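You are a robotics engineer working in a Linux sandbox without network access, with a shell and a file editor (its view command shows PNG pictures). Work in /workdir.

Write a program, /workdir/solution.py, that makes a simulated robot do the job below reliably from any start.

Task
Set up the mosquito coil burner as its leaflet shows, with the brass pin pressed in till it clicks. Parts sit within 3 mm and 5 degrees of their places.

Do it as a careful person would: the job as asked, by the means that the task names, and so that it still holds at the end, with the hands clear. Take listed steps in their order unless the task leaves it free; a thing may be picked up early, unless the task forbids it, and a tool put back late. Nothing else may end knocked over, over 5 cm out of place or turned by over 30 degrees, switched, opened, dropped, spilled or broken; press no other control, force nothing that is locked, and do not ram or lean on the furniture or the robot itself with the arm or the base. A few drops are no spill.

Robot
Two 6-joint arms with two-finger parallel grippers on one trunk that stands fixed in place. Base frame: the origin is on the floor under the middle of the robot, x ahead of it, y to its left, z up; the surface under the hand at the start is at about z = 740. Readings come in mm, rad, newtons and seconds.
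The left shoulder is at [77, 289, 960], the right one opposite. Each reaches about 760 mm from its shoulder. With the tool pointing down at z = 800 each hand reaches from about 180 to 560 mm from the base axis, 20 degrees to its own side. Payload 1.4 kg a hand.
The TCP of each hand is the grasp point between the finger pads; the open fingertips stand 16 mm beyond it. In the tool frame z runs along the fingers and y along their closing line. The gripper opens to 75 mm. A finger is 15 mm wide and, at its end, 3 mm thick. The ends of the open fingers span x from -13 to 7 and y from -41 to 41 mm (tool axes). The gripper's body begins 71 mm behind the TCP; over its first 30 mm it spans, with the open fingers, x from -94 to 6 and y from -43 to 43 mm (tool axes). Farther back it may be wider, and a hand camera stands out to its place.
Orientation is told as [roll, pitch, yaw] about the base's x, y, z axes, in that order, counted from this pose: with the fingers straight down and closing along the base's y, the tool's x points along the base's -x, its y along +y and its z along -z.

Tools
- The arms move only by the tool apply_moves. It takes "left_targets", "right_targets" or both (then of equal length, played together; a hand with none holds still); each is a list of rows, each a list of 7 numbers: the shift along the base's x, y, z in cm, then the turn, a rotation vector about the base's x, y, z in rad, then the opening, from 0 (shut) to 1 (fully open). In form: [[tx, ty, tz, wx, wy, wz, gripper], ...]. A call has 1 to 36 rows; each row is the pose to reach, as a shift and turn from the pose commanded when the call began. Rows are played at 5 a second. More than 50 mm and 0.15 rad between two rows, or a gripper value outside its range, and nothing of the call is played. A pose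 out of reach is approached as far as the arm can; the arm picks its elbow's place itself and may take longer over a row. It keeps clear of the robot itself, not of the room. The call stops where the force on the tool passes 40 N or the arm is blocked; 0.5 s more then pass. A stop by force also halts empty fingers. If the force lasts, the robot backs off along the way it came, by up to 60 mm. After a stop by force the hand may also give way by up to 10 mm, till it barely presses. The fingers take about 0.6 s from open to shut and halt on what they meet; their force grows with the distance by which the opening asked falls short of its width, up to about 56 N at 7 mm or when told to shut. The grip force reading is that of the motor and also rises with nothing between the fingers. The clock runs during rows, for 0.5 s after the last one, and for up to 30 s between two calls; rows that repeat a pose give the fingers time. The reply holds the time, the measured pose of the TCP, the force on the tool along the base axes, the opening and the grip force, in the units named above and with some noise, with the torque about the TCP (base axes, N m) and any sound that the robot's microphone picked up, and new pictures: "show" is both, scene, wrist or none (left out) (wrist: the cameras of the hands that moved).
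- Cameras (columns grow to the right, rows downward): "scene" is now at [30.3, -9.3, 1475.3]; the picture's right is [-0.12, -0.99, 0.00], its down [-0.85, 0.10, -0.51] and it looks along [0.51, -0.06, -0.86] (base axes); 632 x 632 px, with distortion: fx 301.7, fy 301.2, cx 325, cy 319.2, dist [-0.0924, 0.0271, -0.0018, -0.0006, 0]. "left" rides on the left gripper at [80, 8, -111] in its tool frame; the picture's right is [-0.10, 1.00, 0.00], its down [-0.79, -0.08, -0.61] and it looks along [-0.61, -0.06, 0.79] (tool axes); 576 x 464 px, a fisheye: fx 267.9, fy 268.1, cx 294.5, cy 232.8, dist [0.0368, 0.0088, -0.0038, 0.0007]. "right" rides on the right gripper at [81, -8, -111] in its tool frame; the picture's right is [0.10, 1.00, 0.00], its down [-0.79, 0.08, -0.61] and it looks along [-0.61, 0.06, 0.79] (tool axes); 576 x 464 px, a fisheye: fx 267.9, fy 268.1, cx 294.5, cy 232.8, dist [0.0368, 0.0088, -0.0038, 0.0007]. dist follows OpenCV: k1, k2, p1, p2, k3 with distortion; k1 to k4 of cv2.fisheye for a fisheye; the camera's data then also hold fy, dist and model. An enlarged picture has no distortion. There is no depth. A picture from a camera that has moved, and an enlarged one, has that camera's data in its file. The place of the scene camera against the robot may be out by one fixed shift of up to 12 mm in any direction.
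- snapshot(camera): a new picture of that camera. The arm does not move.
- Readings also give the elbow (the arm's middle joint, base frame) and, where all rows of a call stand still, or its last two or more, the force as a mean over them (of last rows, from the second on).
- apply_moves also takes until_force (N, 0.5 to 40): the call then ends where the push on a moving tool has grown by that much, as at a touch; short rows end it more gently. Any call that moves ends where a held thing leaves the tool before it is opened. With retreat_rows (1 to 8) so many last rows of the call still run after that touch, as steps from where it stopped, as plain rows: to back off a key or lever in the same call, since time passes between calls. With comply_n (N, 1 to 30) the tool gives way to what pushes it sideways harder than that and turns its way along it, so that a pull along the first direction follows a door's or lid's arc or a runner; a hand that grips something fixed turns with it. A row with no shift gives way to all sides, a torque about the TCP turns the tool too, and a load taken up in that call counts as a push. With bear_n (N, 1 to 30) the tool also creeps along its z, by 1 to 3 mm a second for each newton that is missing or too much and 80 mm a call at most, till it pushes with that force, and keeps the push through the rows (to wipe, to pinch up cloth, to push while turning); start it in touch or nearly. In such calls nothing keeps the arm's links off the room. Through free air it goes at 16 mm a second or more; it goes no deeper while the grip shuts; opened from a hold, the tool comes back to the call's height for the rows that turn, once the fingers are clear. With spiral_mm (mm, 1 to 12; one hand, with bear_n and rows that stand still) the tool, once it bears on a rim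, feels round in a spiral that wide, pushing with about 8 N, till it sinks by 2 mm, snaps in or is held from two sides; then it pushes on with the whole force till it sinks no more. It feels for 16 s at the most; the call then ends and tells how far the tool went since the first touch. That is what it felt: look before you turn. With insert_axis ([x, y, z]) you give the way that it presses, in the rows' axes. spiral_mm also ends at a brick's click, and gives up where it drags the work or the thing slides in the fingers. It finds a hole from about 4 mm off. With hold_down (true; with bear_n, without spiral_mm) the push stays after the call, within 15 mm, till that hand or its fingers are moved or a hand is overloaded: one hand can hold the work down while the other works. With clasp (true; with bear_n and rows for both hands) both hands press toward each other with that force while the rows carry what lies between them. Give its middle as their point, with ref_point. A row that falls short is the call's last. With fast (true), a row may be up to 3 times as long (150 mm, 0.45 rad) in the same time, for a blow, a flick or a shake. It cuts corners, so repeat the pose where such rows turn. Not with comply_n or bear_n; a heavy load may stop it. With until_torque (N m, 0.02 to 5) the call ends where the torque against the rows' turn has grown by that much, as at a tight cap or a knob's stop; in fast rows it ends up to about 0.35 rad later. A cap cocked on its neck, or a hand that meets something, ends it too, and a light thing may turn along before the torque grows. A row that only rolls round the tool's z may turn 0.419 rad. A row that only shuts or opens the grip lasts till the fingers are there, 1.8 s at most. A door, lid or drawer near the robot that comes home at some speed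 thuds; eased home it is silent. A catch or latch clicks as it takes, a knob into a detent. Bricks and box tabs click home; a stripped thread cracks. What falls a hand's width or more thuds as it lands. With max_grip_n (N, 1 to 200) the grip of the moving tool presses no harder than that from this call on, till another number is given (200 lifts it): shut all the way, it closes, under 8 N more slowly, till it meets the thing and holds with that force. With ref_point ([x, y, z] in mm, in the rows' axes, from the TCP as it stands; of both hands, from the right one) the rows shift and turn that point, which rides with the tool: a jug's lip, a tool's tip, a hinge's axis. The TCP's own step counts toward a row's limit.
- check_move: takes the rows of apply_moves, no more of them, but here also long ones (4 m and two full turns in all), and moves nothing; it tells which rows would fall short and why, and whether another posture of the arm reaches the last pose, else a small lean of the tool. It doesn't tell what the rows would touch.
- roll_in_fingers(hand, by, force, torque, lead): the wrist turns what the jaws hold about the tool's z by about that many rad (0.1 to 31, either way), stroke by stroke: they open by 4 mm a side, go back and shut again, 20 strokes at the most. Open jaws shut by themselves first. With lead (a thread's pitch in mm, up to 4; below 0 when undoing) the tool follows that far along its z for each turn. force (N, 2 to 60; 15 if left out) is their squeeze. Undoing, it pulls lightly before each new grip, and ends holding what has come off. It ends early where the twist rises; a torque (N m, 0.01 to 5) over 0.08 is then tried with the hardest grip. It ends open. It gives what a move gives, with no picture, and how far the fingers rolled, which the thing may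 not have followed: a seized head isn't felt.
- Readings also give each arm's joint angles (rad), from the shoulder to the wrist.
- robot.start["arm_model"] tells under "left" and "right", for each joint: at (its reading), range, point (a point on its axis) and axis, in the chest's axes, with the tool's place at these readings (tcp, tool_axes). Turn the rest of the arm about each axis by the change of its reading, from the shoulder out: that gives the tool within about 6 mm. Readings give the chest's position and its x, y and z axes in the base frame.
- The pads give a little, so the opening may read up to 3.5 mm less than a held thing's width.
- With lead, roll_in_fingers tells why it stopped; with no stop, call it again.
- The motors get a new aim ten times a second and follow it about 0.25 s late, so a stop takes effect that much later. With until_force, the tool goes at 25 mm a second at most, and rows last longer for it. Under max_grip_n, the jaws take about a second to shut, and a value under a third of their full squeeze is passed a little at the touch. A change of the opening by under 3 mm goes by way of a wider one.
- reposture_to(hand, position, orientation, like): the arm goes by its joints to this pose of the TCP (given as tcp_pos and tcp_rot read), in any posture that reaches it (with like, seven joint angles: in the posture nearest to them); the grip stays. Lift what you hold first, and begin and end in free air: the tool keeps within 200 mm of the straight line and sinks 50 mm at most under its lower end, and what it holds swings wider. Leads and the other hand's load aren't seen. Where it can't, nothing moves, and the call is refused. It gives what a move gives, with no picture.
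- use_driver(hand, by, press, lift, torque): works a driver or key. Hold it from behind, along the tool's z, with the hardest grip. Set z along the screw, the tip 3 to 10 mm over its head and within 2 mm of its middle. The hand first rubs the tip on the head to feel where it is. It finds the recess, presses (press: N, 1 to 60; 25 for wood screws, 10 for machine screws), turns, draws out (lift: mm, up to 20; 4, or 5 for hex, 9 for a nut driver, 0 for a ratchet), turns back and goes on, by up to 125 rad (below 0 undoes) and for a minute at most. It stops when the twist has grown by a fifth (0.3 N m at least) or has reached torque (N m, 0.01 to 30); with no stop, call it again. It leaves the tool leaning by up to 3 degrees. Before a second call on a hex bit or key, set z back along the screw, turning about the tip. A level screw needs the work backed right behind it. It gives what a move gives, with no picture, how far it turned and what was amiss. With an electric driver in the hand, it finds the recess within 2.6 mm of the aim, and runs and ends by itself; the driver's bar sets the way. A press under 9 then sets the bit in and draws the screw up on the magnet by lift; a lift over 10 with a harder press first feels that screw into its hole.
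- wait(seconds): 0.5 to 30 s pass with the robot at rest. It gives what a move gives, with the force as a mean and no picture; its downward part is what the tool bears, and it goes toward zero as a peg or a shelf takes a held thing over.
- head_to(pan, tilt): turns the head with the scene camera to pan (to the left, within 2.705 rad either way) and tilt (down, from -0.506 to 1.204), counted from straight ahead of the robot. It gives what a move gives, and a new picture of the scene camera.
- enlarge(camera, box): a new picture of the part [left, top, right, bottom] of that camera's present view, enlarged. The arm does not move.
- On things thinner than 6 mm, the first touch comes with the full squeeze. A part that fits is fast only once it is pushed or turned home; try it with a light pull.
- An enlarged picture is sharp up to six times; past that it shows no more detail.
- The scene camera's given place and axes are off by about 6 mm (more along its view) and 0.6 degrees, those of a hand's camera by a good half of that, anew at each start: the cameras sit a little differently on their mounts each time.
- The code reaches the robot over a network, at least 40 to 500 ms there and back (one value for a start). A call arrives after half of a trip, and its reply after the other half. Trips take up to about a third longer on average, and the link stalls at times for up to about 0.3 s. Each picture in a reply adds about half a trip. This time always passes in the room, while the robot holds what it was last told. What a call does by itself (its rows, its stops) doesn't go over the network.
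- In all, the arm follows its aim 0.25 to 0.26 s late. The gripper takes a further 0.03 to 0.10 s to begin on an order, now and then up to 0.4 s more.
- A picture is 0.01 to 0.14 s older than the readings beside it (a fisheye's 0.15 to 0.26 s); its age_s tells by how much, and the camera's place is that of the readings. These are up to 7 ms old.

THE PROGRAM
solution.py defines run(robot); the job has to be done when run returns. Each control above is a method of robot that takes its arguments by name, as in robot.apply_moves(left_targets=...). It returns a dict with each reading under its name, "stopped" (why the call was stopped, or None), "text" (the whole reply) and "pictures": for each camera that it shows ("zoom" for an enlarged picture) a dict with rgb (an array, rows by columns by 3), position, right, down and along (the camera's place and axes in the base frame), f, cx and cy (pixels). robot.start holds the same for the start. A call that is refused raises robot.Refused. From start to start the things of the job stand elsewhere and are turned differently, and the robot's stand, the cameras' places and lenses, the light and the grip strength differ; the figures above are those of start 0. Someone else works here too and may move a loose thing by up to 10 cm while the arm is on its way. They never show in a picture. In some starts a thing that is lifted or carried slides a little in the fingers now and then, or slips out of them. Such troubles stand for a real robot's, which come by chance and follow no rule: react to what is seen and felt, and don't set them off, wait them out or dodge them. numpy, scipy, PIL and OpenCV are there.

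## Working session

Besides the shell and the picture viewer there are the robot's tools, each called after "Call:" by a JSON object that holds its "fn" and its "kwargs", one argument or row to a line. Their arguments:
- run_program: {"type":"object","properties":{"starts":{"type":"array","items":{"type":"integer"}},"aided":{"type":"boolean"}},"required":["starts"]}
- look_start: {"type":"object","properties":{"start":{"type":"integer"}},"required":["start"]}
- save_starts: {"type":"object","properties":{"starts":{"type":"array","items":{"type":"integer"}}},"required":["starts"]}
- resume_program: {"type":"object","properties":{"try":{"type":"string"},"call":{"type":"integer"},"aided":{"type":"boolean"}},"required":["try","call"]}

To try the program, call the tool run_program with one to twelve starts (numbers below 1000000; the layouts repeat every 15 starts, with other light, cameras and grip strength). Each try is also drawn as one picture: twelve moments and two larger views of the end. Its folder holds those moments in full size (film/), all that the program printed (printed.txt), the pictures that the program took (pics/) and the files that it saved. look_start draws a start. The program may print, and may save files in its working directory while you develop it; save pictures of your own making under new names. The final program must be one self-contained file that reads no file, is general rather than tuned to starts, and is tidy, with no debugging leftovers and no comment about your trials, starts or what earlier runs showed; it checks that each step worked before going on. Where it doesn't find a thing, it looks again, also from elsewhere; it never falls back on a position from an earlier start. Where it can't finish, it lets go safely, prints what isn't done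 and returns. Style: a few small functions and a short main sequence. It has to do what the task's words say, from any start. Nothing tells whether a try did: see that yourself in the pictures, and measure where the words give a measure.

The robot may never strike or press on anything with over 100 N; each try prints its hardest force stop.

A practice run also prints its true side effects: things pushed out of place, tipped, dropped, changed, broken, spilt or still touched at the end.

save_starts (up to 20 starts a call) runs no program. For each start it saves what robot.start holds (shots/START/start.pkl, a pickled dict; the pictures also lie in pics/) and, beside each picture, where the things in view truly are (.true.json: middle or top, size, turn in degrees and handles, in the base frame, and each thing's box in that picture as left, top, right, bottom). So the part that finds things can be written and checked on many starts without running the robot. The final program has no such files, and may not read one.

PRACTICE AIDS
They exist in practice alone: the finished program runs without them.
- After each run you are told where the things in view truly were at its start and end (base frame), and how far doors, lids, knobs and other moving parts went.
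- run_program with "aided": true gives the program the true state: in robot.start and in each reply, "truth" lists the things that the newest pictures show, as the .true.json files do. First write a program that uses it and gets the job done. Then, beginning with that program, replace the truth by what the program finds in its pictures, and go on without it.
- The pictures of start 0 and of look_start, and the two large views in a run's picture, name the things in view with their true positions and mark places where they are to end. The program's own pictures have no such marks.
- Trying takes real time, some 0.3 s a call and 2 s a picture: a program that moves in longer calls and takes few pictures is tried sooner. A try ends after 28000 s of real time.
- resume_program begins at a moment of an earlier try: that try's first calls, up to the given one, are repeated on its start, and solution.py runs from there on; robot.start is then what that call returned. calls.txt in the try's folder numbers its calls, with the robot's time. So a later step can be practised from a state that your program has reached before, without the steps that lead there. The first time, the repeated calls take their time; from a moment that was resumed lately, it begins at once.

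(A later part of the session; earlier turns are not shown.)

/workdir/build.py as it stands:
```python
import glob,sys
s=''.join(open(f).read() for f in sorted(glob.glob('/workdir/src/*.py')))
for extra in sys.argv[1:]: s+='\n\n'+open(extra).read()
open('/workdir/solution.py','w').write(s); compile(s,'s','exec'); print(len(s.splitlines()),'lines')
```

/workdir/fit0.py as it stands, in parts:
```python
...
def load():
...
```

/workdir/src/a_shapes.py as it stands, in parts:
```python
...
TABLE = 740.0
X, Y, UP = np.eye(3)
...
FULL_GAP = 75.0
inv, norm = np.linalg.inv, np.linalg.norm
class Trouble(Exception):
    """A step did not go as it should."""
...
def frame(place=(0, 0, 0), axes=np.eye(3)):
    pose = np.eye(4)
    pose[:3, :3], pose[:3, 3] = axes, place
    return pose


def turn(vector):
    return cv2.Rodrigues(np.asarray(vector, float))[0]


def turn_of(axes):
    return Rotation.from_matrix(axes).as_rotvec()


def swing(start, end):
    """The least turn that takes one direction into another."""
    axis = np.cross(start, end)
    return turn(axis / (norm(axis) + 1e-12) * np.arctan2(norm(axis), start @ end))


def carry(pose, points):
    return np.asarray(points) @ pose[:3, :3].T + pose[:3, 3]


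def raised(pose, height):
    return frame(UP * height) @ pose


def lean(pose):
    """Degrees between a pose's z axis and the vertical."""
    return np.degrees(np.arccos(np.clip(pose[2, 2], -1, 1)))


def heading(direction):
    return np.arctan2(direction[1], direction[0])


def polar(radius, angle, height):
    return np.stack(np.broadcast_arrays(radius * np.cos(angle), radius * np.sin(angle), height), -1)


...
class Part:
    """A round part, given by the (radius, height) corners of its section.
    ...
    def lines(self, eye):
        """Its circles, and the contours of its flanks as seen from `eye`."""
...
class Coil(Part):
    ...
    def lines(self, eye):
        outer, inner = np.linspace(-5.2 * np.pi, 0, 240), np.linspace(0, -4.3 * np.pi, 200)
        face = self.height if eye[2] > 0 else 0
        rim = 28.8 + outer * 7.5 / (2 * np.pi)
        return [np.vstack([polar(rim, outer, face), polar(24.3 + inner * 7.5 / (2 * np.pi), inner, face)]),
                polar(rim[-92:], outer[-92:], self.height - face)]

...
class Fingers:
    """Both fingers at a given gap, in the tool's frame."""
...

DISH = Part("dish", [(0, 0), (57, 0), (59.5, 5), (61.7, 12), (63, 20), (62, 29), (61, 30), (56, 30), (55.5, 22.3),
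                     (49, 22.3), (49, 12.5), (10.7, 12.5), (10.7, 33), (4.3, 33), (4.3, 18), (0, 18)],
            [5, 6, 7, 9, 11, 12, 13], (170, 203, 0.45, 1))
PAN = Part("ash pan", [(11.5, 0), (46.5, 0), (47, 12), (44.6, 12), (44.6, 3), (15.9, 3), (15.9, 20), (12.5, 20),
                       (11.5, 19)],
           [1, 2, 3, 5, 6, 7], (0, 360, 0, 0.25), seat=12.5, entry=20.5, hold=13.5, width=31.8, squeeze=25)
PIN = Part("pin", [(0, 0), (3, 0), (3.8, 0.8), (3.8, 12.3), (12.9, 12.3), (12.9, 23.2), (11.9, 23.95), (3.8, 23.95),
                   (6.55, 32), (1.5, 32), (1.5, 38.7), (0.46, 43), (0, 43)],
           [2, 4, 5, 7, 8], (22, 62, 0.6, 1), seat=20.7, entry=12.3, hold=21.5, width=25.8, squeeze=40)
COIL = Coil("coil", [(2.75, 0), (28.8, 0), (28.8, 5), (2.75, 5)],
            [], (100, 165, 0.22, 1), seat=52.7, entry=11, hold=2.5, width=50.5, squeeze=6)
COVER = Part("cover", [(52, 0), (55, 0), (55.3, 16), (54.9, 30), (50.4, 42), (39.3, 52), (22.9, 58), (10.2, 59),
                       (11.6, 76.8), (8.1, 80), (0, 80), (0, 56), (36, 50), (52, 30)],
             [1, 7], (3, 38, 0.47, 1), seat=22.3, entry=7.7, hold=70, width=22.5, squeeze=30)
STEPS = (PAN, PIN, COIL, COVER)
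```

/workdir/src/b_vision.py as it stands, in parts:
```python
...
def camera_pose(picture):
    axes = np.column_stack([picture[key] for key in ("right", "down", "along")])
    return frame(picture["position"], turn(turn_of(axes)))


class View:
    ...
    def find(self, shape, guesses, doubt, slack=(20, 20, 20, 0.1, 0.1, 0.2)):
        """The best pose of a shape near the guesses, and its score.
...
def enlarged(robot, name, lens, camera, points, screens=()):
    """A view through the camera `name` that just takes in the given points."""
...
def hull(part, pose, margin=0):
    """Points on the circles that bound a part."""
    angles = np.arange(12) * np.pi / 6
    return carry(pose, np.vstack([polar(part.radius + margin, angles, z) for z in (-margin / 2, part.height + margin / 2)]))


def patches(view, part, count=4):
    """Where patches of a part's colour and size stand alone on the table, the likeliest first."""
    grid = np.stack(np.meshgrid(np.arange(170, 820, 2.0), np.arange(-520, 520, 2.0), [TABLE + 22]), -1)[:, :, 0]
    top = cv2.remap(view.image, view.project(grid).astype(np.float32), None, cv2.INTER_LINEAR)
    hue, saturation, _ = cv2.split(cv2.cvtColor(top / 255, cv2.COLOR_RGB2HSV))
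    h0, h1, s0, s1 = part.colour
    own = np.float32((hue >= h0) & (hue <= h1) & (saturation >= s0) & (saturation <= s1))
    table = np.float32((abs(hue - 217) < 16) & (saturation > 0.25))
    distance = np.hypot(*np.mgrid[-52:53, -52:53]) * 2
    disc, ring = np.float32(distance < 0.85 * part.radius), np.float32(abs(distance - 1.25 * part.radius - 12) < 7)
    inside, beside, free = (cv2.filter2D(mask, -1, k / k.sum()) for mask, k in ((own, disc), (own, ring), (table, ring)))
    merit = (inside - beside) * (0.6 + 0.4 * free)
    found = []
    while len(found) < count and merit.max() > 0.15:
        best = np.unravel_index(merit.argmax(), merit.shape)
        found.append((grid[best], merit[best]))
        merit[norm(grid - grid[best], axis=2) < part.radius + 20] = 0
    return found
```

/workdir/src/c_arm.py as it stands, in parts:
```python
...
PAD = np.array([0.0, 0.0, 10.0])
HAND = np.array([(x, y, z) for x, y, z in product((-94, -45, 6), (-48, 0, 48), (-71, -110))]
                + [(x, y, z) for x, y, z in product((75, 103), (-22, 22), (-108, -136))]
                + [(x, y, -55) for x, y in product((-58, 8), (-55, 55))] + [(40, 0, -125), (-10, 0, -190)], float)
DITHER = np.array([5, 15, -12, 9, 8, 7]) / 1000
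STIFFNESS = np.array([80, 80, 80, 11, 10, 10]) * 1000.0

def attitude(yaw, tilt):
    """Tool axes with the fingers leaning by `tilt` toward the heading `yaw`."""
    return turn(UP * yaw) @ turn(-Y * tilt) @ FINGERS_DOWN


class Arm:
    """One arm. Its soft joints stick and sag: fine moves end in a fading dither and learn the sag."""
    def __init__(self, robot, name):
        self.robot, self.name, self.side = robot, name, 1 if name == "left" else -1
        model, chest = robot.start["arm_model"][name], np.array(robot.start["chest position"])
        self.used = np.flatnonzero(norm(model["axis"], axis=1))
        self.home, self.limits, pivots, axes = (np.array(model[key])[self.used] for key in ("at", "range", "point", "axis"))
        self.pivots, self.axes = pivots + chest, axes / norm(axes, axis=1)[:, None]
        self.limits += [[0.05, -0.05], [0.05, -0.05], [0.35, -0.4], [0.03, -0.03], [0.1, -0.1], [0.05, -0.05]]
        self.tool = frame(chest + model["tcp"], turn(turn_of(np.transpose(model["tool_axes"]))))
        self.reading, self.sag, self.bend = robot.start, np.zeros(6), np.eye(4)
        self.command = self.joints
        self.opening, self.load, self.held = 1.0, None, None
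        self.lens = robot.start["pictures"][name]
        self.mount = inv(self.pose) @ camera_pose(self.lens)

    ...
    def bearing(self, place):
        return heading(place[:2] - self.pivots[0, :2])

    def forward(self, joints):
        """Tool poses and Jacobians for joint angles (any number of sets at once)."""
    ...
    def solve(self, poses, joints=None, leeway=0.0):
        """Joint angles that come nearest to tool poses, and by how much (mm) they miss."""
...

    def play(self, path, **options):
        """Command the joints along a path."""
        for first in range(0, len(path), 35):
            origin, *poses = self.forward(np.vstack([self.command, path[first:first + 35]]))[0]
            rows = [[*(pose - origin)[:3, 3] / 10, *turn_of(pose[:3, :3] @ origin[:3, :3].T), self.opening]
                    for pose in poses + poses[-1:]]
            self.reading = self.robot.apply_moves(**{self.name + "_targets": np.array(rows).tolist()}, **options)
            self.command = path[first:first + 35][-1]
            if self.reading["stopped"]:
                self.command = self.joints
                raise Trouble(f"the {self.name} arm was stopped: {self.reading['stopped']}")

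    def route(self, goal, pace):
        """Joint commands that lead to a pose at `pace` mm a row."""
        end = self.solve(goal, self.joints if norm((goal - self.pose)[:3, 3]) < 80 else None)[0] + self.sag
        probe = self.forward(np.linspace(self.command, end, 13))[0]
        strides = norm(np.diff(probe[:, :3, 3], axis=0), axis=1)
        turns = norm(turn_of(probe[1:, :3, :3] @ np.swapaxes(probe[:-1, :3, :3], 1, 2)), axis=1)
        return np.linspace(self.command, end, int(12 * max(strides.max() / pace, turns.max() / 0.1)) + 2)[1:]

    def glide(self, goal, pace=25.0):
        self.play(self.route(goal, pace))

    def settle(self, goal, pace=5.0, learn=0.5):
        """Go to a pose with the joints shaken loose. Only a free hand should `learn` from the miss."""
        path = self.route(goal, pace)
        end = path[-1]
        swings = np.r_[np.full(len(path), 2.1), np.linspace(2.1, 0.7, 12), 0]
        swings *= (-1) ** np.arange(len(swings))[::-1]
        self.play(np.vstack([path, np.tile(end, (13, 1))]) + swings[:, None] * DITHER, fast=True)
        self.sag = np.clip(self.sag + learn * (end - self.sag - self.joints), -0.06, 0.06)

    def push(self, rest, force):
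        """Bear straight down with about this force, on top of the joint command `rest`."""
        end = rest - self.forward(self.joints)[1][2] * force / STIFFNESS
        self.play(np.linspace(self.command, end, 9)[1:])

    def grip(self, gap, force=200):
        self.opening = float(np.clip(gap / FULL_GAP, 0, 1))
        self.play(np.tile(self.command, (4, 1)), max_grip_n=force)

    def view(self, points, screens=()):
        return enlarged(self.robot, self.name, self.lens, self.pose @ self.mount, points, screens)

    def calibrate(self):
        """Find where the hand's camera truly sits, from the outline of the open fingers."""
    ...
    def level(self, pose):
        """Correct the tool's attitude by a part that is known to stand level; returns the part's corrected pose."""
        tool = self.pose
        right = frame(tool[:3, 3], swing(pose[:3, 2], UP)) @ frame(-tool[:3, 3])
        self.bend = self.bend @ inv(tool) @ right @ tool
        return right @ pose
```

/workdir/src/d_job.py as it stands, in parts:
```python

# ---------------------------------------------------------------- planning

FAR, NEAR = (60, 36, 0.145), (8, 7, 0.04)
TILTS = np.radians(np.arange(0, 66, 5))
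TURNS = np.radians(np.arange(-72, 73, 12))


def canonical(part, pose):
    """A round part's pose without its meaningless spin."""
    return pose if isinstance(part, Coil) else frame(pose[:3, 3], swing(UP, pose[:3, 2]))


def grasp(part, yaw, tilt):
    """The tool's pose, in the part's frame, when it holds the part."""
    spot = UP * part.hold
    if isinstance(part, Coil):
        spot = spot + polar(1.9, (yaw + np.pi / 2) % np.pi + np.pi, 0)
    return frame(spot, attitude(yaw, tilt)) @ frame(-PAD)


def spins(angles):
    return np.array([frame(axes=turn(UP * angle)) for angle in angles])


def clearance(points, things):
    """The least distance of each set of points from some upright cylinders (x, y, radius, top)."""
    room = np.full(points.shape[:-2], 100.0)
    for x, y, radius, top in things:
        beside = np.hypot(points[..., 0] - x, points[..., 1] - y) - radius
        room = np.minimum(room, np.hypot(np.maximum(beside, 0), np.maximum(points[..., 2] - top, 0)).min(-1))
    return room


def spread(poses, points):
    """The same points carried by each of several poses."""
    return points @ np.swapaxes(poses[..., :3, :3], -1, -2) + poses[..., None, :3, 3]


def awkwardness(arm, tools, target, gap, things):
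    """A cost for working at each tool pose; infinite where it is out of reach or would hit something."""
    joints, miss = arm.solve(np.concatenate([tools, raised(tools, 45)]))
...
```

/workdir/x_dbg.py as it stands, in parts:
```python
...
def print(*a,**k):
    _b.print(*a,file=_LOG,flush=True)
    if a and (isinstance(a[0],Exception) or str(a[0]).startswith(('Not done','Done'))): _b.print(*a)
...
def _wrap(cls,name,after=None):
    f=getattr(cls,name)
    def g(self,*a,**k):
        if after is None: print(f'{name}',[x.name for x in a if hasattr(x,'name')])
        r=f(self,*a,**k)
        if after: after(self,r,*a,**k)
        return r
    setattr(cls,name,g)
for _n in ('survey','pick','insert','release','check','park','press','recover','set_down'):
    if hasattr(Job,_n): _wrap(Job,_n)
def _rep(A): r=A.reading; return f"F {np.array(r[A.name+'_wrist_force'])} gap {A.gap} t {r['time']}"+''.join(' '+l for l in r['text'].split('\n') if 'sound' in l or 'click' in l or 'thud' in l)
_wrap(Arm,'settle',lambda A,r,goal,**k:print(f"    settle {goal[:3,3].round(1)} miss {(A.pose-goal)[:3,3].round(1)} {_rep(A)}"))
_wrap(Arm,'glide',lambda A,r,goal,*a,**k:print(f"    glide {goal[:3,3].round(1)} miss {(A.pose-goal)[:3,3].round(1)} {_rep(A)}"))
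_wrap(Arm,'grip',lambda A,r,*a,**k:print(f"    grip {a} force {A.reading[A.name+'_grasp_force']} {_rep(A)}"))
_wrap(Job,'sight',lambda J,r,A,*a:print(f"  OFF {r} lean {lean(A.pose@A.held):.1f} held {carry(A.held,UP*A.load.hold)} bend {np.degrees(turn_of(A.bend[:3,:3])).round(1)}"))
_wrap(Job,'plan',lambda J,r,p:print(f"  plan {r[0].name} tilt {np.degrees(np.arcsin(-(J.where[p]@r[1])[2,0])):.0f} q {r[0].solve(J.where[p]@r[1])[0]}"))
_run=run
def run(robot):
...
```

View /workdir/runs/022_start0/film.png

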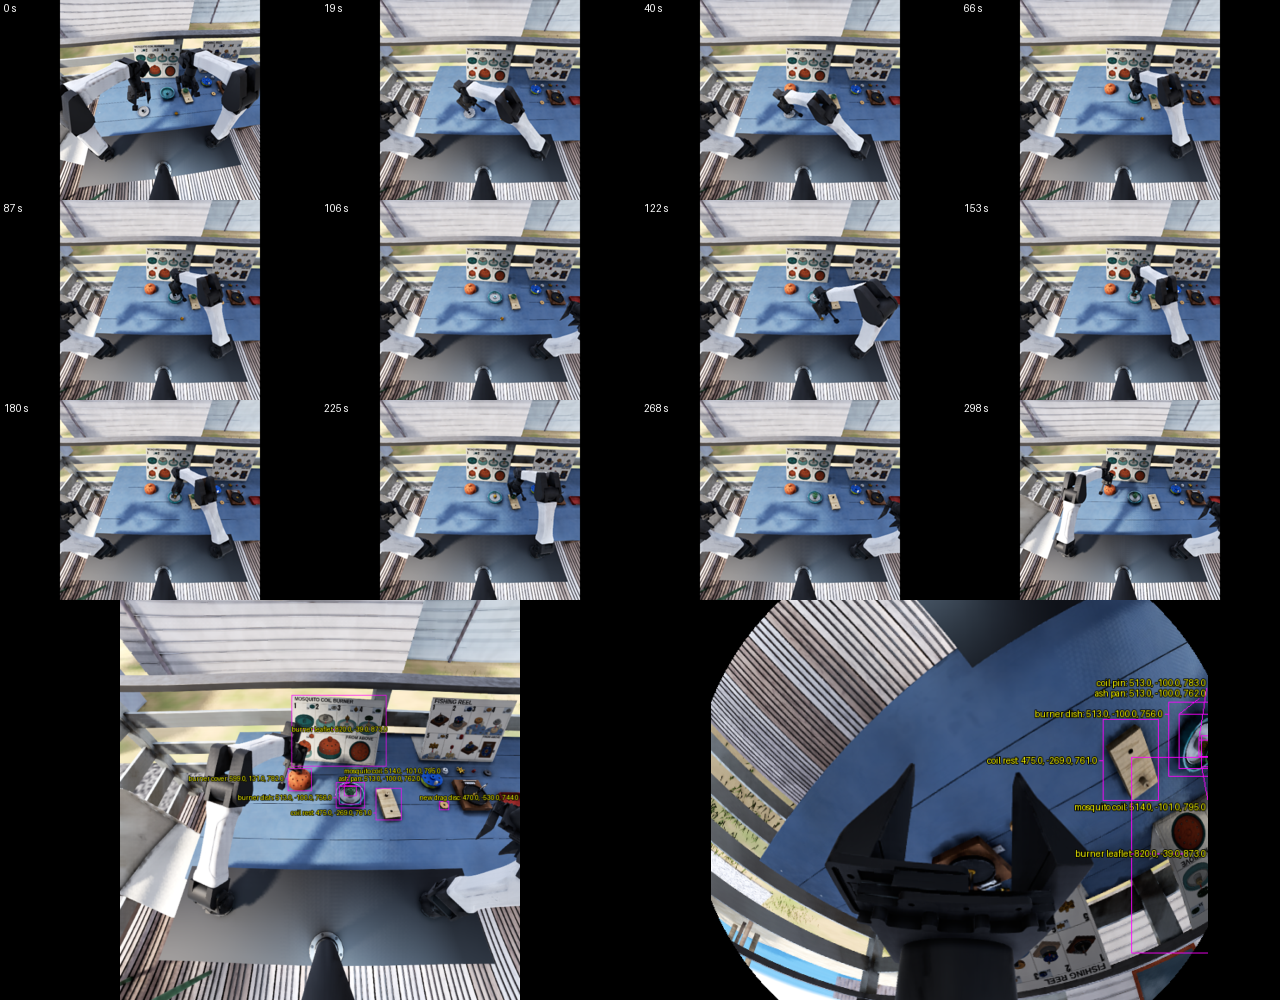

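```bash
cd /workdir && python3 - <<'E'
s=open('src/a_shapes.py').read()
i=s.index('DISH = Part(');j=s.index('PAN = Part(')
s=s[:i]+'''DISH = Part("dish", [(0, 0), (57.7, 0), (60.3, 4.7), (62.4, 11.8), (63.5, 19.9), (62.8, 29), (61.8, 30), (56.7, 30),
                     (56.2, 22.2), (49.6, 22.2), (49.6, 12.2), (10.8, 12.2), (10.8, 33), (4.35, 33), (4.35, 18), (0, 18)],
            [5, 6, 7, 9, 11, 12, 13], (170, 203, 0.45, 1))
'''+s[j:]
s=s.replace("seat=12.5, entry=20.5","seat=12, entry=21").replace("seat=20.7, entry=12.3","seat=21.5, entry=11.5").replace("seat=52.7, entry=11,","seat=52.6, entry=12,").replace("seat=22.3, entry=7.7","seat=22.2, entry=7.8")
open('src/a_shapes.py','w').write(s)

s=open('src/c_arm.py').read()
s=s.replace("DITHER = np.array([5, 15, -12, 9, 8, 7]) / 1000\n","FRICTION = np.array([5, 15, 12, 9, 8, 7]) / 1000\n")
i=s.index("    def play(");j=s.index("    def view(")
s=s[:i]+'''    def play(self, path, **options):
        """Command the joints along a path."""
        for first in range(0, len(path), 35):
            origin, *poses = self.forward(np.vstack([self.command, path[first:first + 35]]))[0]
            rows = [[*(pose - origin)[:3, 3] / 10, *turn_of(pose[:3, :3] @ origin[:3, :3].T), self.opening]
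                    for pose in poses + poses[-1:]]
            self.reading = self.robot.apply_moves(**{self.name + "_targets": np.array(rows).tolist()}, **options)
            self.command = path[first:first + 35][-1]
            if reason := self.reading["stopped"]:
                self.relax()
                raise Trouble(f"the {self.name} arm was stopped: {reason}")

    def relax(self):
        """Command the pose that the arm is in."""
        self.command = self.joints
        place, turned, joints = (self.reading[self.name + key] for key in ("_tcp_pos", "_tcp_rot", "_joint angles"))
        self.reading = self.robot.reposture_to(hand=self.name, position=place, orientation=turned, like=joints)

    def route(self, goal, pace):
        """Joint commands that lead to a pose at `pace` mm a row."""
        end = self.solve(goal, self.joints if norm((goal - self.pose)[:3, 3]) < 80 else None)[0] + self.sag
        probe = self.forward(np.linspace(self.command, end, 13))[0]
        strides = norm(np.diff(probe[:, :3, 3], axis=0), axis=1)
        turns = norm(turn_of(probe[1:, :3, :3] @ np.swapaxes(probe[:-1, :3, :3], 1, 2)), axis=1)
        return np.linspace(self.command, end, int(12 * max(strides.max() / pace, turns.max() / 0.1)) + 2)[1:]

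    def glide(self, goal, pace):
        """Go to a pose, with the command leading by as much as friction holds each joint back."""
        path = self.route(goal, pace)
        lead = FRICTION * np.tanh((path[-1] - self.sag - self.joints) / 0.02)
        self.play(np.vstack([path + lead, path[-1]]), fast=True)

    def settle(self, goal, pace=5.0, learn=0.5):
        """Go to a pose with the joints shaken loose. Only a free hand should `learn` from the miss."""
        path = self.route(goal, pace)
        end = path[-1]
        swings = np.r_[np.full(len(path), 2.1), np.linspace(2.1, 0.7, 12), 0]
        swings *= (-1) ** np.arange(len(swings))[::-1]
        dither = swings[:, None] * FRICTION * [1, 1, -1, 1, 1, 1]
        self.play(np.vstack([path, np.tile(end, (13, 1))]) + dither, fast=True)
        self.sag = np.clip(self.sag + learn * (end - self.sag - self.joints), -0.08, 0.08)

    def push(self, rest, force):
        """Bear straight down with about this force, on top of the joint command `rest`."""
        end = rest - self.forward(self.joints)[1][2] * force / STIFFNESS
        self.play(np.linspace(self.command, end, 9)[1:])

    def grip(self, gap, force=200):
        self.opening = float(np.clip(gap / FULL_GAP, 0, 1))
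        self.play(np.tile(self.command, (4, 1)), max_grip_n=force)

'''+s[j:]
s=s.replace('''        self.command = self.joints
        self.opening, self.load''','''        self.command = self.joints
        self.opening, self.load''')
open('src/c_arm.py','w').write(s)

open('src/d_job.py','w').write('''

# ---------------------------------------------------------------- planning

TILTS = np.radians([*range(-55, -30, 5), -20, -10, *range(0, 66, 5), -90, 90])
CIRCLE = np.arange(32) * np.pi / 16
SPINS = np.array([frame(axes=turn(UP * angle)) for angle in CIRCLE])


def grasp(part, yaw, tilt):
    """The tool's pose, in the part's frame, when it holds the part."""
    spot = UP * part.hold
    if part is COIL:
        spot = spot + polar(1.9, (yaw + np.pi / 2) % np.pi + np.pi, 0)
    return frame(spot, attitude(yaw, tilt)) @ frame(-PAD)


def stances(part, across=Y):
    """The ways in which a part may rest on a spot of the table: the pin may also lie, tipped about `across`."""
    lying = [frame(UP * part.radius, turn(across * side * np.pi / 2)) @ frame(-part.middle) for side in (1, -1)]
    return [frame()] + lying * (part is PIN)


def clearance(points, things):
    """The least distance of each set of points from some upright cylinders (x, y, radius, top)."""
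    room = np.full(points.shape[:-2], 200.0)
    for x, y, radius, top in things:
        beside = np.hypot(points[..., 0] - x, points[..., 1] - y) - radius
        room = np.minimum(room, np.hypot(np.maximum(beside, 0), np.maximum(points[..., 2] - top, 0)).min(-1))
    return room


def spread(poses, points):
    """The same points carried by each of several poses."""
    return points @ np.swapaxes(poses[..., :3, :3], -1, -2) + poses[..., None, :3, 3]


def awkwardness(arm, tools, part, middle, things):
    """A cost for working on a part at each tool pose; infinite where that is out of reach or would hit something."""
    joints, miss = arm.solve(np.concatenate([tools, raised(tools, 45)]))
    (joints, _), miss = np.split(joints, 2), miss.reshape(2, -1).max(0)
    beside = [thing for thing in things if norm(thing[:2] - middle[:2]) > thing[2] + 10]
    body, fingers = spread(tools, HAND), spread(tools, np.vstack(Fingers(part.width + 22).lines(None)))
    room = np.min([clearance(body, things), body[..., 2].min(-1) - TABLE, clearance(fingers, beside) + 8], 0)
    sight = np.linspace((tools @ arm.mount)[:, :3, 3], middle, 8)[1:-1].swapaxes(0, 1)
    margin = np.minimum(joints - arm.limits[:, 0], arm.limits[:, 1] - joints)
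    cost = (np.maximum(30 - room, 0) / 8 + np.maximum(25 - clearance(sight, beside), 0) / 10
            + 8 * np.maximum([0.1, 0.1, 0.7, 0.1, 0.2, 0.2] - margin, 0).sum(-1)
            + 0.5 * abs(joints[:, 5]) + 0.5 * abs(joints[:, 4] - np.pi / 2))
    return np.where((miss < 1) & (room > 11) & (abs(tools[:, 2, 1]) < 0.3), cost, np.inf)


def best_spin(arm, part, held, pose, things):
    """The cost and the pose of the best way round to put a held part into a pose."""
    middle = carry(pose, part.middle)
    facing = turn(UP * (arm.bearing(middle) + np.pi / 2 - heading((pose @ inv(held))[:3, 1])))
    poses = frame(middle, facing) @ SPINS @ frame(-middle) @ pose
    costs = awkwardness(arm, poses @ inv(held), part, middle, things)
    return costs.min(), poses[costs.argmin()]


def best_grasp(arm, part, pose, tilt, things):
    """The cost of the best grasp at one tilt, and that grasp. The fingertips stay above the table."""
    start = heading(pose[2, :2]) if lean(pose) > 1 else arm.bearing(pose[:3, 3]) - heading(pose[:3, 0])
    yaws = [yaw for yaw in start + CIRCLE if part is not COIL or abs(np.cos(yaw)) > 0.6]
    tools = pose @ np.array([grasp(part, yaw, tilt) for yaw in yaws])
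    sunk = np.maximum(TABLE - spread(tools, Fingers.OUTLINE)[..., 2].min(-1), 0)
    tools[:, 2, 3] += sunk
    costs = awkwardness(arm, tools, part, carry(pose, part.middle), things) + sunk + 10 * abs(tools[:, 2, 1])
    return costs.min(), inv(pose) @ tools[costs.argmin()]


# ---------------------------------------------------------------- the table

FAR, NEAR = (60, 36, 0.145), (8, 7, 0.04)


class Burner(Part):
    """The dish, partly hidden by the parts that are in it."""

    def __init__(self):
        super().__init__(DISH.name, DISH.section, DISH.rings, DISH.colour)
        self.placed = []

    def contains(self, points):
        inside = super().contains(points)
        for part in self.placed:
            inside |= part.contains(points - UP * part.seat)
        return inside


class Table:
    """What is known of the things on the table, and the looks that keep it up to date."""

    def __init__(self, robot):
        self.robot, self.burner = robot, Burner()
        self.where, self.coil_rest, self.head_error = {}, [], 0.0

    @property
    def loose(self):
        return [part for part in STEPS if part not in self.burner.placed]

    def seat(self, part):
        return carry(self.where[self.burner], UP * part.seat)

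    def in_dish(self, point, margin=0):
        return self.burner in self.where and norm(point[:2] - self.where[self.burner][:2, 3]) < DISH.radius + margin

    def things(self, *skip):
        """Upright cylinders round everything but the given parts."""
        tops = {part: hull(part, self.where[part])[:, 2].max() for part in self.loose}
        tops[self.burner] = TABLE + max([DISH.height] + [part.seat + part.height for part in self.burner.placed])
        return self.coil_rest + [(*carry(self.where[part], part.middle)[:2], part.size, top)
                                 for part, top in tops.items() if part not in skip]

    def note(self, part, pose):
        """Keep a part's pose; a round part's spin means nothing."""
        self.where[part] = pose if part is COIL else frame(pose[:3, 3], swing(UP, pose[:3, 2]))
        return self.where[part]

    def survey(self):
        """Find the dish and the loose parts with the head camera, from other angles too if need be."""
        missing = [self.burner] + self.loose
        for pan, tilt, tip in ((0, 1.0, 0), (0, 1.0, 0.5), (0.35, 0.9, 0.5), (-0.35, 0.9, 0.5)):
            lens = self.robot.head_to(pan=pan, tilt=tilt)["pictures"]["scene"]
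            corners = [(x, y, TABLE) for x, y in product((200, 800), (-470, 490))]
            overview = enlarged(self.robot, "scene", lens, camera_pose(lens), corners)
            missing = [part for part in missing if not self.spot(part, lens, overview, tip)]
            if not missing:
                return
        raise Trouble("cannot see the " + ", ".join(part.name for part in missing))

    def spot(self, part, lens, overview, tip):
        """Look closely at each patch of the part's colour, and note the one that has its shape."""
        fits, camera = [], raised(overview.camera, self.head_error)
        places = [place + UP * self.head_error for place in patches(overview, part)]
        for place in places + [carry(self.where[part], part.middle) for part in [part] if part in self.where]:
            view = enlarged(self.robot, "scene", lens, camera, hull(part, frame(place - part.middle), 35))
            for stance in stances(part)[:2]:
                spins = SPINS[::2] if part is COIL or lean(stance) > 1 else SPINS[:1]
                guesses = frame(place) @ spins @ frame(-carry(stance, part.middle)) @ stance
                slack = (20, 20, 20, 0.02 + tip / 4, 0.02 + tip / 4, 0.3)
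                fits.append((*view.find(part, guesses, (20, 45 * (part is not PIN), tip), slack), stance))
            if max(fit[1] for fit in fits) > 0.7:
                break
        pose, score, stance = max(fits, key=lambda fit: fit[1], default=(None, 0, None))
        if score < (0.5 if tip else 0.64):
            return False
        self.ground(part, pose, stance, camera[:3, 3])
        return True

    def ground(self, part, pose, stance, eye):
        """Note a pose that the head camera saw. Its distance is unsure, so the table's height decides where it can."""
        middle, height, axes = carry(pose, part.middle), TABLE + carry(stance, part.middle)[2], pose[:3, :3]
        if abs(lean(pose) - lean(stance)) < 5:
            axes = swing(axes[:, 2], UP if lean(stance) < 1 else axes[:, 2] * [1, 1, 0]) @ axes
        if part is self.burner:
            self.head_error += height - middle[2]
            middle[2] = height
        elif part is PIN or middle[2] < height + 18 and not self.in_dish(middle):
            height += 18 * self.in_dish(middle)
            middle += (middle - eye) * (height - middle[2]) / (middle - eye)[2]
        elif part is COIL and not self.in_dish(middle):
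            self.coil_rest = [(*carry(pose, X * x)[:2], radius, TABLE + top)
                              for x, radius, top in ((0, 10, 43), (0, 45, 18), (70, 50, 18))]
        self.note(part, frame(middle, axes) @ frame(-part.middle))

    def look(self, arm, part, doubt, screens=()):
        """Measure a part on the table with the hand's camera."""
        screens = [(Fingers(arm.gap), arm.pose), *screens] + ([(arm.load, arm.pose @ arm.held)] if arm.load else [])
        guess, fits = self.where[part], []
        for doubt in (doubt, (30, 20, 0.11)):
            fits.append(arm.view(hull(part, guess, doubt[0] * 0.7), screens).find(part, [guess], doubt))
            if fits[-1][1] > 0.66:
                break
        pose, score = max(fits, key=lambda fit: fit[1])
        if score < 0.58:
            raise Trouble(f"the {part.name} is not where it was")
        return self.note(part, arm.level(pose) if lean(guess) < 1 and lean(pose) < 11 else pose)

    def look_at_load(self, arm, screens=()):
        """Measure how the part lies in the fingers."""
        part, guess = arm.load, arm.pose @ arm.held
        for doubt in ((4, 3, 0), (15, 12, 0.3)):
            view = arm.view(hull(part, guess, doubt[0] + 2), [(Fingers(arm.gap), arm.pose), *screens])
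            pose, score = view.find(part, [guess], doubt)
            if score > 0.58:
                arm.held = inv(arm.pose) @ frame(pose[:3, 3], swing(guess[:3, 2], pose[:3, 2]) @ guess[:3, :3])
                return
        raise Trouble(f"the {part.name} has shifted in the fingers")

    def offset(self, arm):
        """How far the held part stands from its seat."""
        return (arm.pose @ arm.held)[:3, 3] - self.seat(arm.load)

    def engaged(self, arm):
        off = self.offset(arm)
        return norm(off[:2]) < 3.5 and off[2] < arm.load.entry - 2 and lean(arm.pose @ arm.held) < 10

    def sight(self, arm, doubt=NEAR):
        """Measure the held part and the dish anew."""
        self.look_at_load(arm, [(self.burner, self.where[self.burner])] * (doubt is NEAR))
        self.look(arm, self.burner, doubt)
        return self.offset(arm)

    def check(self, arm, part):
        """See that a part that was let go sits on its seat."""
        dish = self.look(arm, self.burner, NEAR, [(part, self.where[part])])
        view = arm.view(hull(part, self.where[part], 8), [(Fingers(arm.gap), arm.pose), (self.burner, dish)])
        pose, score = view.find(part, [self.where[part]], NEAR)
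        off = pose[:3, 3] - self.seat(part)
        print('  CHECK', off, round(lean(pose), 1), round(score, 2))
        if score < 0.5 or norm(off[:2]) > 2.8 or abs(off[2]) > 2.2 or lean(pose) > 4:
            raise Trouble(f"the {part.name} is not on its seat")


# ---------------------------------------------------------------- the job

class Job:
    def __init__(self, robot):
        self.table, self.arms = Table(robot), [Arm(robot, "left"), Arm(robot, "right")]

    def plan(self, part, pose):
        """The best arm and grasp for a part, and whether that grasp also serves to fit it."""
        things, seat, options = self.table.things(part), frame(self.table.seat(part)), []
        for arm, tilt in product(self.arms, TILTS if lean(pose) > 1 else TILTS[(TILTS >= 0) & (TILTS < 1.5)]):
            cost, hold = best_grasp(arm, part, pose, tilt, things)
            if np.isfinite(cost):
                fitting = min(best_spin(arm, part, inv(hold), seat, things)[0], 50)
                options.append((cost + fitting + 2 * abs(tilt - 0.2), arm, hold, fitting < 6))
        if not options:
            raise Trouble(f"no way to reach the {part.name}")
        return min(options, key=lambda option: option[0])[1:]

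    def travel(self, arm, goal):
        """Go to a pose at the lowest height that passes safely over everything."""
        points = np.vstack([HAND, *Fingers(arm.gap).lines(None), hull(arm.load, arm.held) if arm.load else PAD])
        things = [(x, y, radius + 20, top) for x, y, radius, top in self.table.things(arm.load)]
        for height in np.arange(min(arm.pose[2, 3], goal[2, 3]), TABLE + 260, 12):
            ends = np.array([raised(pose, max(height - pose[2, 3], 0)) for pose in (arm.pose, goal)])
            swept = spread(arm.forward(np.linspace(*arm.solve(ends)[0], 20))[0], points)
            if min(clearance(swept, things).min(), swept[..., 2].min() - TABLE) > (22 if arm.load else 45):
                break
        for last, pose in zip((arm.pose, *ends), (*ends, goal)):
            if norm(pose - last) > 0.1:
                arm.glide(pose, 20 if arm.load else 30)

    def pick(self, arm, part, hold):
        """Steer the open fingers round a part and close them."""
        table = self.table
        arm.opening = min(1, (part.width + 26) / FULL_GAP)
        self.travel(arm, raised(table.where[part] @ hold, 65))
        table.look(arm, part, FAR)
        for height in (35, 12):
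            arm.settle(raised(table.where[part] @ hold, height))
            table.look(arm, part, (12, 9, 0.04))
        for tolerance in (1.6, 1.8, 2, 2.5, 3, 4):
            arm.settle(table.where[part] @ hold, pace=3)
            if abs(table.look(arm, part, NEAR) @ hold - arm.pose)[:3, 3].max() < tolerance:
                break
        else:
            raise Trouble(f"cannot get the fingers round the {part.name}")
        arm.grip(0, part.squeeze)
        if abs(arm.gap - part.width) > 6:
            raise Trouble(f"the fingers missed the {part.name}")
        arm.load, arm.held = part, inv(arm.pose) @ table.where[part]

    def lift(self, arm):
        arm.settle(raised(arm.pose, 18), pace=2)
        self.table.look_at_load(arm)

    def aim(self, arm, spin, height):
        """The tool pose that holds the load upright, `height` above its seat."""
        axes = swing((spin @ arm.held)[:3, 2], UP) @ (spin @ arm.held)[:3, :3]
        return frame(self.table.seat(arm.load) + UP * height, axes) @ inv(arm.held)

    def insert(self, arm, part):
        """Bring the held part over the dish and lower it to its seat."""
        table = self.table
        cost, pose = best_spin(arm, part, arm.held, frame(table.seat(part)), table.things(part))
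        if not np.isfinite(cost):
            raise Trouble("the dish is out of reach")
        spin = pose @ inv(arm.held)
        safe = max([part.entry + 35] + [p.seat + p.height + 24 - part.seat for p in table.burner.placed])
        self.travel(arm, self.aim(arm, spin, safe))
        table.sight(arm, FAR)
        arm.settle(self.aim(arm, spin, safe - 10))
        table.sight(arm)
        for _ in range(8):
            for tolerance in (1.2, 1.4, 1.6, 2):
                arm.settle(self.aim(arm, spin, part.entry + 6))
                if norm(table.sight(arm)[:2]) < tolerance:
                    break
            arm.settle(self.aim(arm, spin, max(part.entry - 6, 0)), pace=0.8, learn=0)
            table.sight(arm)
            if table.engaged(arm):
                return arm.settle(self.aim(arm, spin, -1), pace=1.2, learn=0)
        raise Trouble(f"the {part.name} does not go in")

    def press(self, arm):
        """Press the held pin home, harder step by step, till it clicks."""
        rest, clicked = arm.command, "click" in str(arm.reading.get("heard"))
        for force in (10, 16, 23, 30, 37):
            if not clicked:
                arm.push(rest, force)
                clicked = "click" in str(arm.reading.get("heard"))
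        arm.push(rest, 0)
        if self.table.sight(arm)[2] > (2.5 if clicked else 1):
            raise Trouble("the pin does not click home")

    def release(self, arm):
        part, arm.load = arm.load, None
        self.table.note(part, arm.pose @ arm.held)
        arm.grip(part.width + 20)
        arm.settle(raised(arm.pose, 30), pace=3)

    def free_pose(self, arm, part):
        """A pose on a free spot of the table in which the held part can be left, and taken again to be fitted."""
        things = self.table.things(part)
        spots = np.array([(x, y, TABLE) for x, y in product(range(320, 521, 40), range(-220, 341, 40))])
        room = clearance(spots[:, None], things) - part.size
        merit = np.minimum(room, 110) - norm(spots - (360, self.table.seat(part)[1], TABLE), axis=1) / 4
        options = []
        for spot, stance in product(spots[np.argsort(-merit - 1000 * (room > 25))[:30]],
                                    stances(part, inv(arm.held)[:3, 1])):
            cost, pose = best_spin(arm, part, arm.held, frame(spot) @ stance, things)
            if np.isfinite(cost):
                options.append(pose)
                if self.plan(part, pose)[2]:
                    return pose
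        if not options:
            raise Trouble(f"no room to set the {part.name} down")
        return options[0]

    def set_down(self, arm):
        tool = self.free_pose(arm, arm.load) @ inv(arm.held)
        self.travel(arm, raised(tool, 30))
        arm.settle(raised(tool, 18))
        arm.settle(raised(tool, -7), pace=1.5, learn=0)

    def clear(self):
        """Put down whatever is held, and take both hands out of the way."""
        for arm in self.arms:
            if arm.load and arm.gap > arm.load.width / 3:
                if not self.table.engaged(arm):
                    self.set_down(arm)
                self.release(arm)
            elif arm.opening == 0:
                arm.load = None
                arm.grip(arm.gap + 16)
            home = frame((200, 480 * arm.side, 960), attitude(0.7 * arm.side, 0))
            if not self.table.where:
                arm.calibrate()
                arm.glide(home, 30)
            elif norm((home - arm.pose)[:3, 3]) > 40:
                self.travel(arm, home)

    def fit(self, part):
        """One go at a step, from the first look to the check."""
        self.table.survey()
        arm, hold, fits = self.plan(part, self.table.where[part])
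        self.pick(arm, part, hold)
        if self.table.in_dish(self.table.where[part][:3, 3], -45):
            self.table.sight(arm, FAR)
        if not self.table.engaged(arm):
            self.lift(arm)
            if not fits:
                raise Trouble(f"the {part.name} needs a new grip")
            self.insert(arm, part)
        if part is PIN:
            self.press(arm)
        self.release(arm)
        self.table.check(arm, part)
        self.table.burner.placed.append(part)


def run(robot):
    job, setbacks = Job(robot), 0
    while setbacks < 16:
        try:
            job.clear()
            if not job.table.loose or setbacks >= 12:
                break
            job.fit(job.table.loose[0])
        except (Trouble, robot.Refused) as trouble:
            print(trouble)
            setbacks += 1
    left = ", ".join(part.name for part in job.table.loose)
    print(f"Not done, still to be fitted: {left}." if left else "Done: the burner is set up.")
''')
s=open('x_dbg.py').read()
s=s.replace("""for _n in ('survey','pick','insert','release','check','park','press','recover','set_down'):
    if hasattr(Job,_n): _wrap(Job,_n)""","""for _n in ('survey','pick','lift','insert','release','check','press','clear','set_down'):
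    for _c in (Job,Table):
        if hasattr(_c,_n): _wrap(_c,_n)""")
s=s.replace("""+''.join(' '+l for l in r['text'].split('\\n') if 'sound' in l or 'click' in l or 'thud' in l)""","""+(' HEARD '+str(r['heard']) if 'heard' in r else '')""")
s=s.replace("_wrap(Job,'sight'","_wrap(Arm,'push',lambda A,r,rest,f:print(f'    push {f} {_rep(A)}'))\n_wrap(Table,'sight'")
i=s.index("_wrap(Job,'plan'");j=s.index("_run=run")
s=s[:i]+"""_wrap(Job,'plan',lambda J,r,p,pose:print(f"  plan {r[0].name} fits {r[2]} at {pose[:3,3].round()} lean {lean(pose):.0f} tilt {np.degrees(np.arctan2(-r[1][2,0],-r[1][2,2])):.0f} q {r[0].solve(pose@r[1])[0]}"))\n"""+s[j:]
open('x_dbg.py','w').write(s)
E
python3 build.py x_dbg.py
```

```text
935 lines
```

Call:
{"fn": "run_program", "kwargs": {
  "starts": [0]
}}

```text
start 0: the program ran to its end; ended at 11 s after 6 calls; force stops 0; side effects: none; picture: runs/023_start0/film.png
truly, at the start (base frame, mm): burner dish middle [513.0, -100.0, 756.0], turned 62.0 degrees; ash pan middle [363.0, 117.0, 750.0], turned 34.0 degrees; mosquito coil middle [512.0, -266.0, 778.0], turned -83.0 degrees; burner cover middle [610.0, 128.0, 780.0], turned -76.0 degrees; coil pin middle [311.0, -145.0, 761.0], turned -12.0 degrees; coil rest middle [477.0, -270.0, 761.0], turned -83.0 degrees; new drag disc middle [470.0, -530.0, 744.0], turned -90.0 degrees
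truly, at the end (base frame, mm): burner dish middle [513.0, -100.0, 756.0], turned 62.0 degrees; ash pan middle [363.0, 117.0, 750.0], turned 34.0 degrees; mosquito coil middle [512.0, -266.0, 778.0], turned -83.0 degrees; burner cover middle [610.0, 128.0, 780.0], turned -76.0 degrees; coil pin middle [311.0, -145.0, 761.0], turned -12.0 degrees; new drag disc middle [470.0, -530.0, 744.0], turned -90.0 degrees; coil rest middle [477.0, -270.0, 761.0], turned -83.0 degrees
Traceback (most recent call last):
  File "solution.py", line 917, in g
    r=f(self,*a,**k)
  File "solution.py", line 620, in survey
    missing = [part for part in missing if not self.spot(part, lens, overview, tip)]
                                               ~~~~~~~~~^^^^^^^^^^^^^^^^^^^^^^^^^^^
  File "solution.py", line 628, in spot
    places = [place + UP * self.head_error for place in patches(overview, part)]
              ~~~~~~^~~~~~~~~~~~~~~~~~~~~~
ValueError: setting an array element with a sequence. The requested array has an inhomogeneous shape after 1 dimensions. The detected shape was (2,) + inhomogeneous part.
```

```bash
cd /workdir && grep -v '^      #\|glide' runs/023_start0/log.txt | cut -c1-150 | head -120
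```

```text
clear []
survey []
Traceback (most recent call last):
  File "solution.py", line 934, in run
    try: _run(robot)
         ~~~~^^^^^^^
  File "solution.py", line 876, in run
    job.fit(job.table.loose[0])
    ~~~~~~~^^^^^^^^^^^^^^^^^^^^
  File "solution.py", line 852, in fit
    self.table.survey()
    ~~~~~~~~~~~~~~~~~^^
  File "solution.py", line 917, in g
    r=f(self,*a,**k)
  File "solution.py", line 620, in survey
    missing = [part for part in missing if not self.spot(part, lens, overview, tip)]
                                               ~~~~~~~~~^^^^^^^^^^^^^^^^^^^^^^^^^^^
  File "solution.py", line 628, in spot
    places = [place + UP * self.head_error for place in patches(overview, part)]
              ~~~~~~^~~~~~~~~~~~~~~~~~~~~~
ValueError: setting an array element with a sequence. The requested array has an inhomogeneous shape after 1 dimensions. The detected shape was (2,) +
```

```bash
cd /workdir && sed -i 's/found.append((grid\[best\], merit\[best\]))/found.append(grid[best])/' src/b_vision.py && python3 build.py x_dbg.py && cat > lg <<'E'
#!/bin/bash
# lg START [run] : condensed log of the latest run of a start
d=$(ls -d /workdir/runs/${2:-*}_start$1 | tail -1); echo $d
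grep -v '^      #\|glide' $d/log.txt | sed 's/  */ /g; s/\[ /[/g' | cut -c1-150
E
chmod +x lg
```

```text
935 lines
```

Call:
{"fn": "run_program", "kwargs": {
  "starts": [0]
}}

```text
start 0: the program ran to its end; ended at 494 s after 253 calls; force stops 0; side effects: none; picture: runs/024_start0/film.png
truly, at the start (base frame, mm): burner dish middle [513.0, -100.0, 756.0], turned 62.0 degrees; ash pan middle [363.0, 117.0, 750.0], turned 34.0 degrees; mosquito coil middle [512.0, -266.0, 778.0], turned -83.0 degrees; burner cover middle [610.0, 128.0, 780.0], turned -76.0 degrees; coil pin middle [311.0, -145.0, 761.0], turned -12.0 degrees; coil rest middle [477.0, -270.0, 761.0], turned -83.0 degrees; new drag disc middle [470.0, -530.0, 744.0], turned -90.0 degrees
truly, at the end (base frame, mm): burner dish middle [514.0, -100.0, 756.0], turned 62.0 degrees; ash pan middle [514.0, -101.0, 762.0], turned 4.0 degrees; mosquito coil middle [512.0, -266.0, 778.0], turned -83.0 degrees; burner cover middle [610.0, 128.0, 780.0], turned -76.0 degrees; coil pin middle [373.0, -220.0, 752.0], turned 73.0 degrees; new drag disc middle [470.0, -530.0, 744.0], turned -90.0 degrees; coil rest middle [477.0, -270.0, 761.0], turned -83.0 degrees
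the pin is not where it was
the pin is not where it was
the pin is not where it was
the pin is not where it was
the pin is not where it was
the pin is not where it was
the pin is not where it was
the pin is not where it was
the pin is not where it was
the pin is not where it was
the pin is not where it was
the pin is not where it was
Not done, still to be fitted: pin, coil, cover.
```

```bash
cd /workdir && ./lg 0 | head -130
```

```text
/workdir/runs/024_start0
clear []
survey []
 plan right fits True at [372. 110. 740.] lean 0 tilt 20 q [0.92 0.99 1.24 0.57 1.57 -0. ]
pick ['right', 'ash pan']
 settle [359.7 122.5 803. ] miss [-1.3 -1.4 -4.2] F [0.5 -0.3 -0.5] gap 58.0 t 29.0
 settle [359.4 124. 780.6] miss [-0.6 -0.3 -0.9] F [-0.9 -1.1 -0.2] gap 58.0 t 34.0
 settle [359.6 124.1 768.4] miss [0.4 -0.6 -0.3] F [0.5 0. -0.4] gap 58.0 t 38.8
 grip (0, 25) force 21.1 F [-0.3 -1.1 -0.4] gap 31.3 t 42.7
lift ['right']
 settle [360.2 124.6 786.2] miss [-1.5 -1.3 -3.7] F [-0.7 -1.2 -0.7] gap 31.3 t 48.2
insert ['right', 'ash pan']
 OFF [4.43 -11.86 48.7 ] lean 1.0 held [0.31 0.09 9.23] bend [-2. 2.2 0.7]
 settle [511.6 -97.7 823.9] miss [-1.1 -0.7 -0.1] F [1.7 0.1 -0.5] gap 31.3 t 60.7
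 OFF [-1.34 -1.59 46.44] lean 0.9 held [0.33 0.09 9.2 ] bend [-1.4 2. 0.5]
 settle [512. -97.2 804.4] miss [0.1 -0.1 -0.5] F [1.2 1.3 -0.6] gap 31.3 t 65.9
 OFF [-0.23 -0.17 26.84] lean 0.1 held [0.33 0.09 9.19] bend [-1.4 2.1 0.5]
 settle [512.3 -97.1 792.1] miss [4. 1.8 6.2] F [1.4 0.7 1.7] gap 31.3 t 73.5
 OFF [4.73 1.59 21.36] lean 1.1 held [0.31 0.09 9.23] bend [-1.4 2. 0.5]
 settle [511.9 -96.7 804. ] miss [-2.6 -1.3 -1.1] F [-1. -0.5 -1.2] gap 31.3 t 78.4
 OFF [-2.72 -1.42 25.59] lean 0.6 held [0.33 0.1 9.2 ] bend [-1.4 2. 0.5]
 settle [511.9 -96.7 804.3] miss [1.3 1.4 0.7] F [1.1 0.2 -0.8] gap 31.3 t 82.9
 OFF [1.44 1.07 27.74] lean 0.2 held [0.32 0.09 9.21] bend [-1.4 2. 0.5]
 settle [511.8 -96.3 804.3] miss [-0.8 -0.1 -1. ] F [1.2 0.2 -0.1] gap 31.3 t 87.4
 OFF [-1. -0.18 25.92] lean 0.1 held [0.33 0.1 9.2 ] bend [-1.4 2.1 0.5]
 settle [512. -96.2 792.4] miss [0.7 -0.8 0. ] F [0.5 0. -1.3] gap 31.3 t 94.7
 OFF [0.65 -0.08 15.06] lean 0.1 held [0.3 0.09 9.26] bend [-1.4 2. 0.5]
 settle [512.1 -96.9 776.3] miss [0.4 -0.6 1.4] F [0.2 -0.4 -0.8] gap 31.3 t 101.8
release ['right']
 grip (51.8,) force 0.2 F [-1.1 -0.3 0. ] gap 51.3 t 103.8
 settle [512.9 -97.3 808.3] miss [3.3 1.8 5.2] F [-0.2 -0.4 0.5] gap 51.3 t 109.5
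check ['right', 'ash pan']
 CHECK [0.23 -0.6 0.15] 0.3 0.75
clear []
survey []
 plan left fits True at [317. -150. 740.] lean 0 tilt 40 q [1.05 0.77 1.78 -0.1 1.57 0. ]
pick ['left', 'pin']
the pin is not where it was
clear []
survey []
 plan left fits True at [372. -221. 740.] lean 0 tilt 40 q [1.03 1.07 1.18 0.2 1.57 0. ]
pick ['left', 'pin']
the pin is not where it was
clear []
survey []
 plan left fits True at [371. -221. 740.] lean 0 tilt 40 q [1.03 1.07 1.18 0.2 1.57 0. ]
pick ['left', 'pin']
the pin is not where it was
clear []
survey []
 plan left fits True at [372. -221. 740.] lean 0 tilt 40 q [1.03 1.07 1.18 0.2 1.57 0. ]
pick ['left', 'pin']
the pin is not where it was
clear []
survey []
 plan left fits True at [372. -221. 740.] lean 0 tilt 40 q [1.03 1.07 1.18 0.2 1.57 0. ]
pick ['left', 'pin']
the pin is not where it was
clear []
survey []
 plan left fits True at [372. -221. 740.] lean 0 tilt 40 q [1.03 1.07 1.18 0.2 1.57 0. ]
pick ['left', 'pin']
the pin is not where it was
clear []
survey []
 plan left fits True at [372. -221. 740.] lean 0 tilt 40 q [1.03 1.07 1.18 0.2 1.57 0. ]
pick ['left', 'pin']
the pin is not where it was
clear []
survey []
 plan left fits True at [372. -221. 740.] lean 0 tilt 40 q [1.03 1.07 1.18 0.2 1.57 0. ]
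pick ['left', 'pin']
the pin is not where it was
clear []
survey []
 plan left fits True at [372. -221. 740.] lean 0 tilt 40 q [1.03 1.07 1.18 0.2 1.57 0. ]
pick ['left', 'pin']
the pin is not where it was
clear []
survey []
 plan left fits True at [372. -221. 740.] lean 0 tilt 40 q [1.03 1.07 1.18 0.2 1.57 0. ]
pick ['left', 'pin']
the pin is not where it was
clear []
survey []
 plan left fits True at [372. -221. 740.] lean 0 tilt 40 q [1.03 1.07 1.18 0.2 1.57 0. ]
pick ['left', 'pin']
the pin is not where it was
clear []
survey []
 plan left fits True at [372. -221. 740.] lean 0 tilt 40 q [1.03 1.07 1.18 0.2 1.57 0. ]
pick ['left', 'pin']
the pin is not where it was
clear []
Not done, still to be fitted: pin, coil, cover.
```

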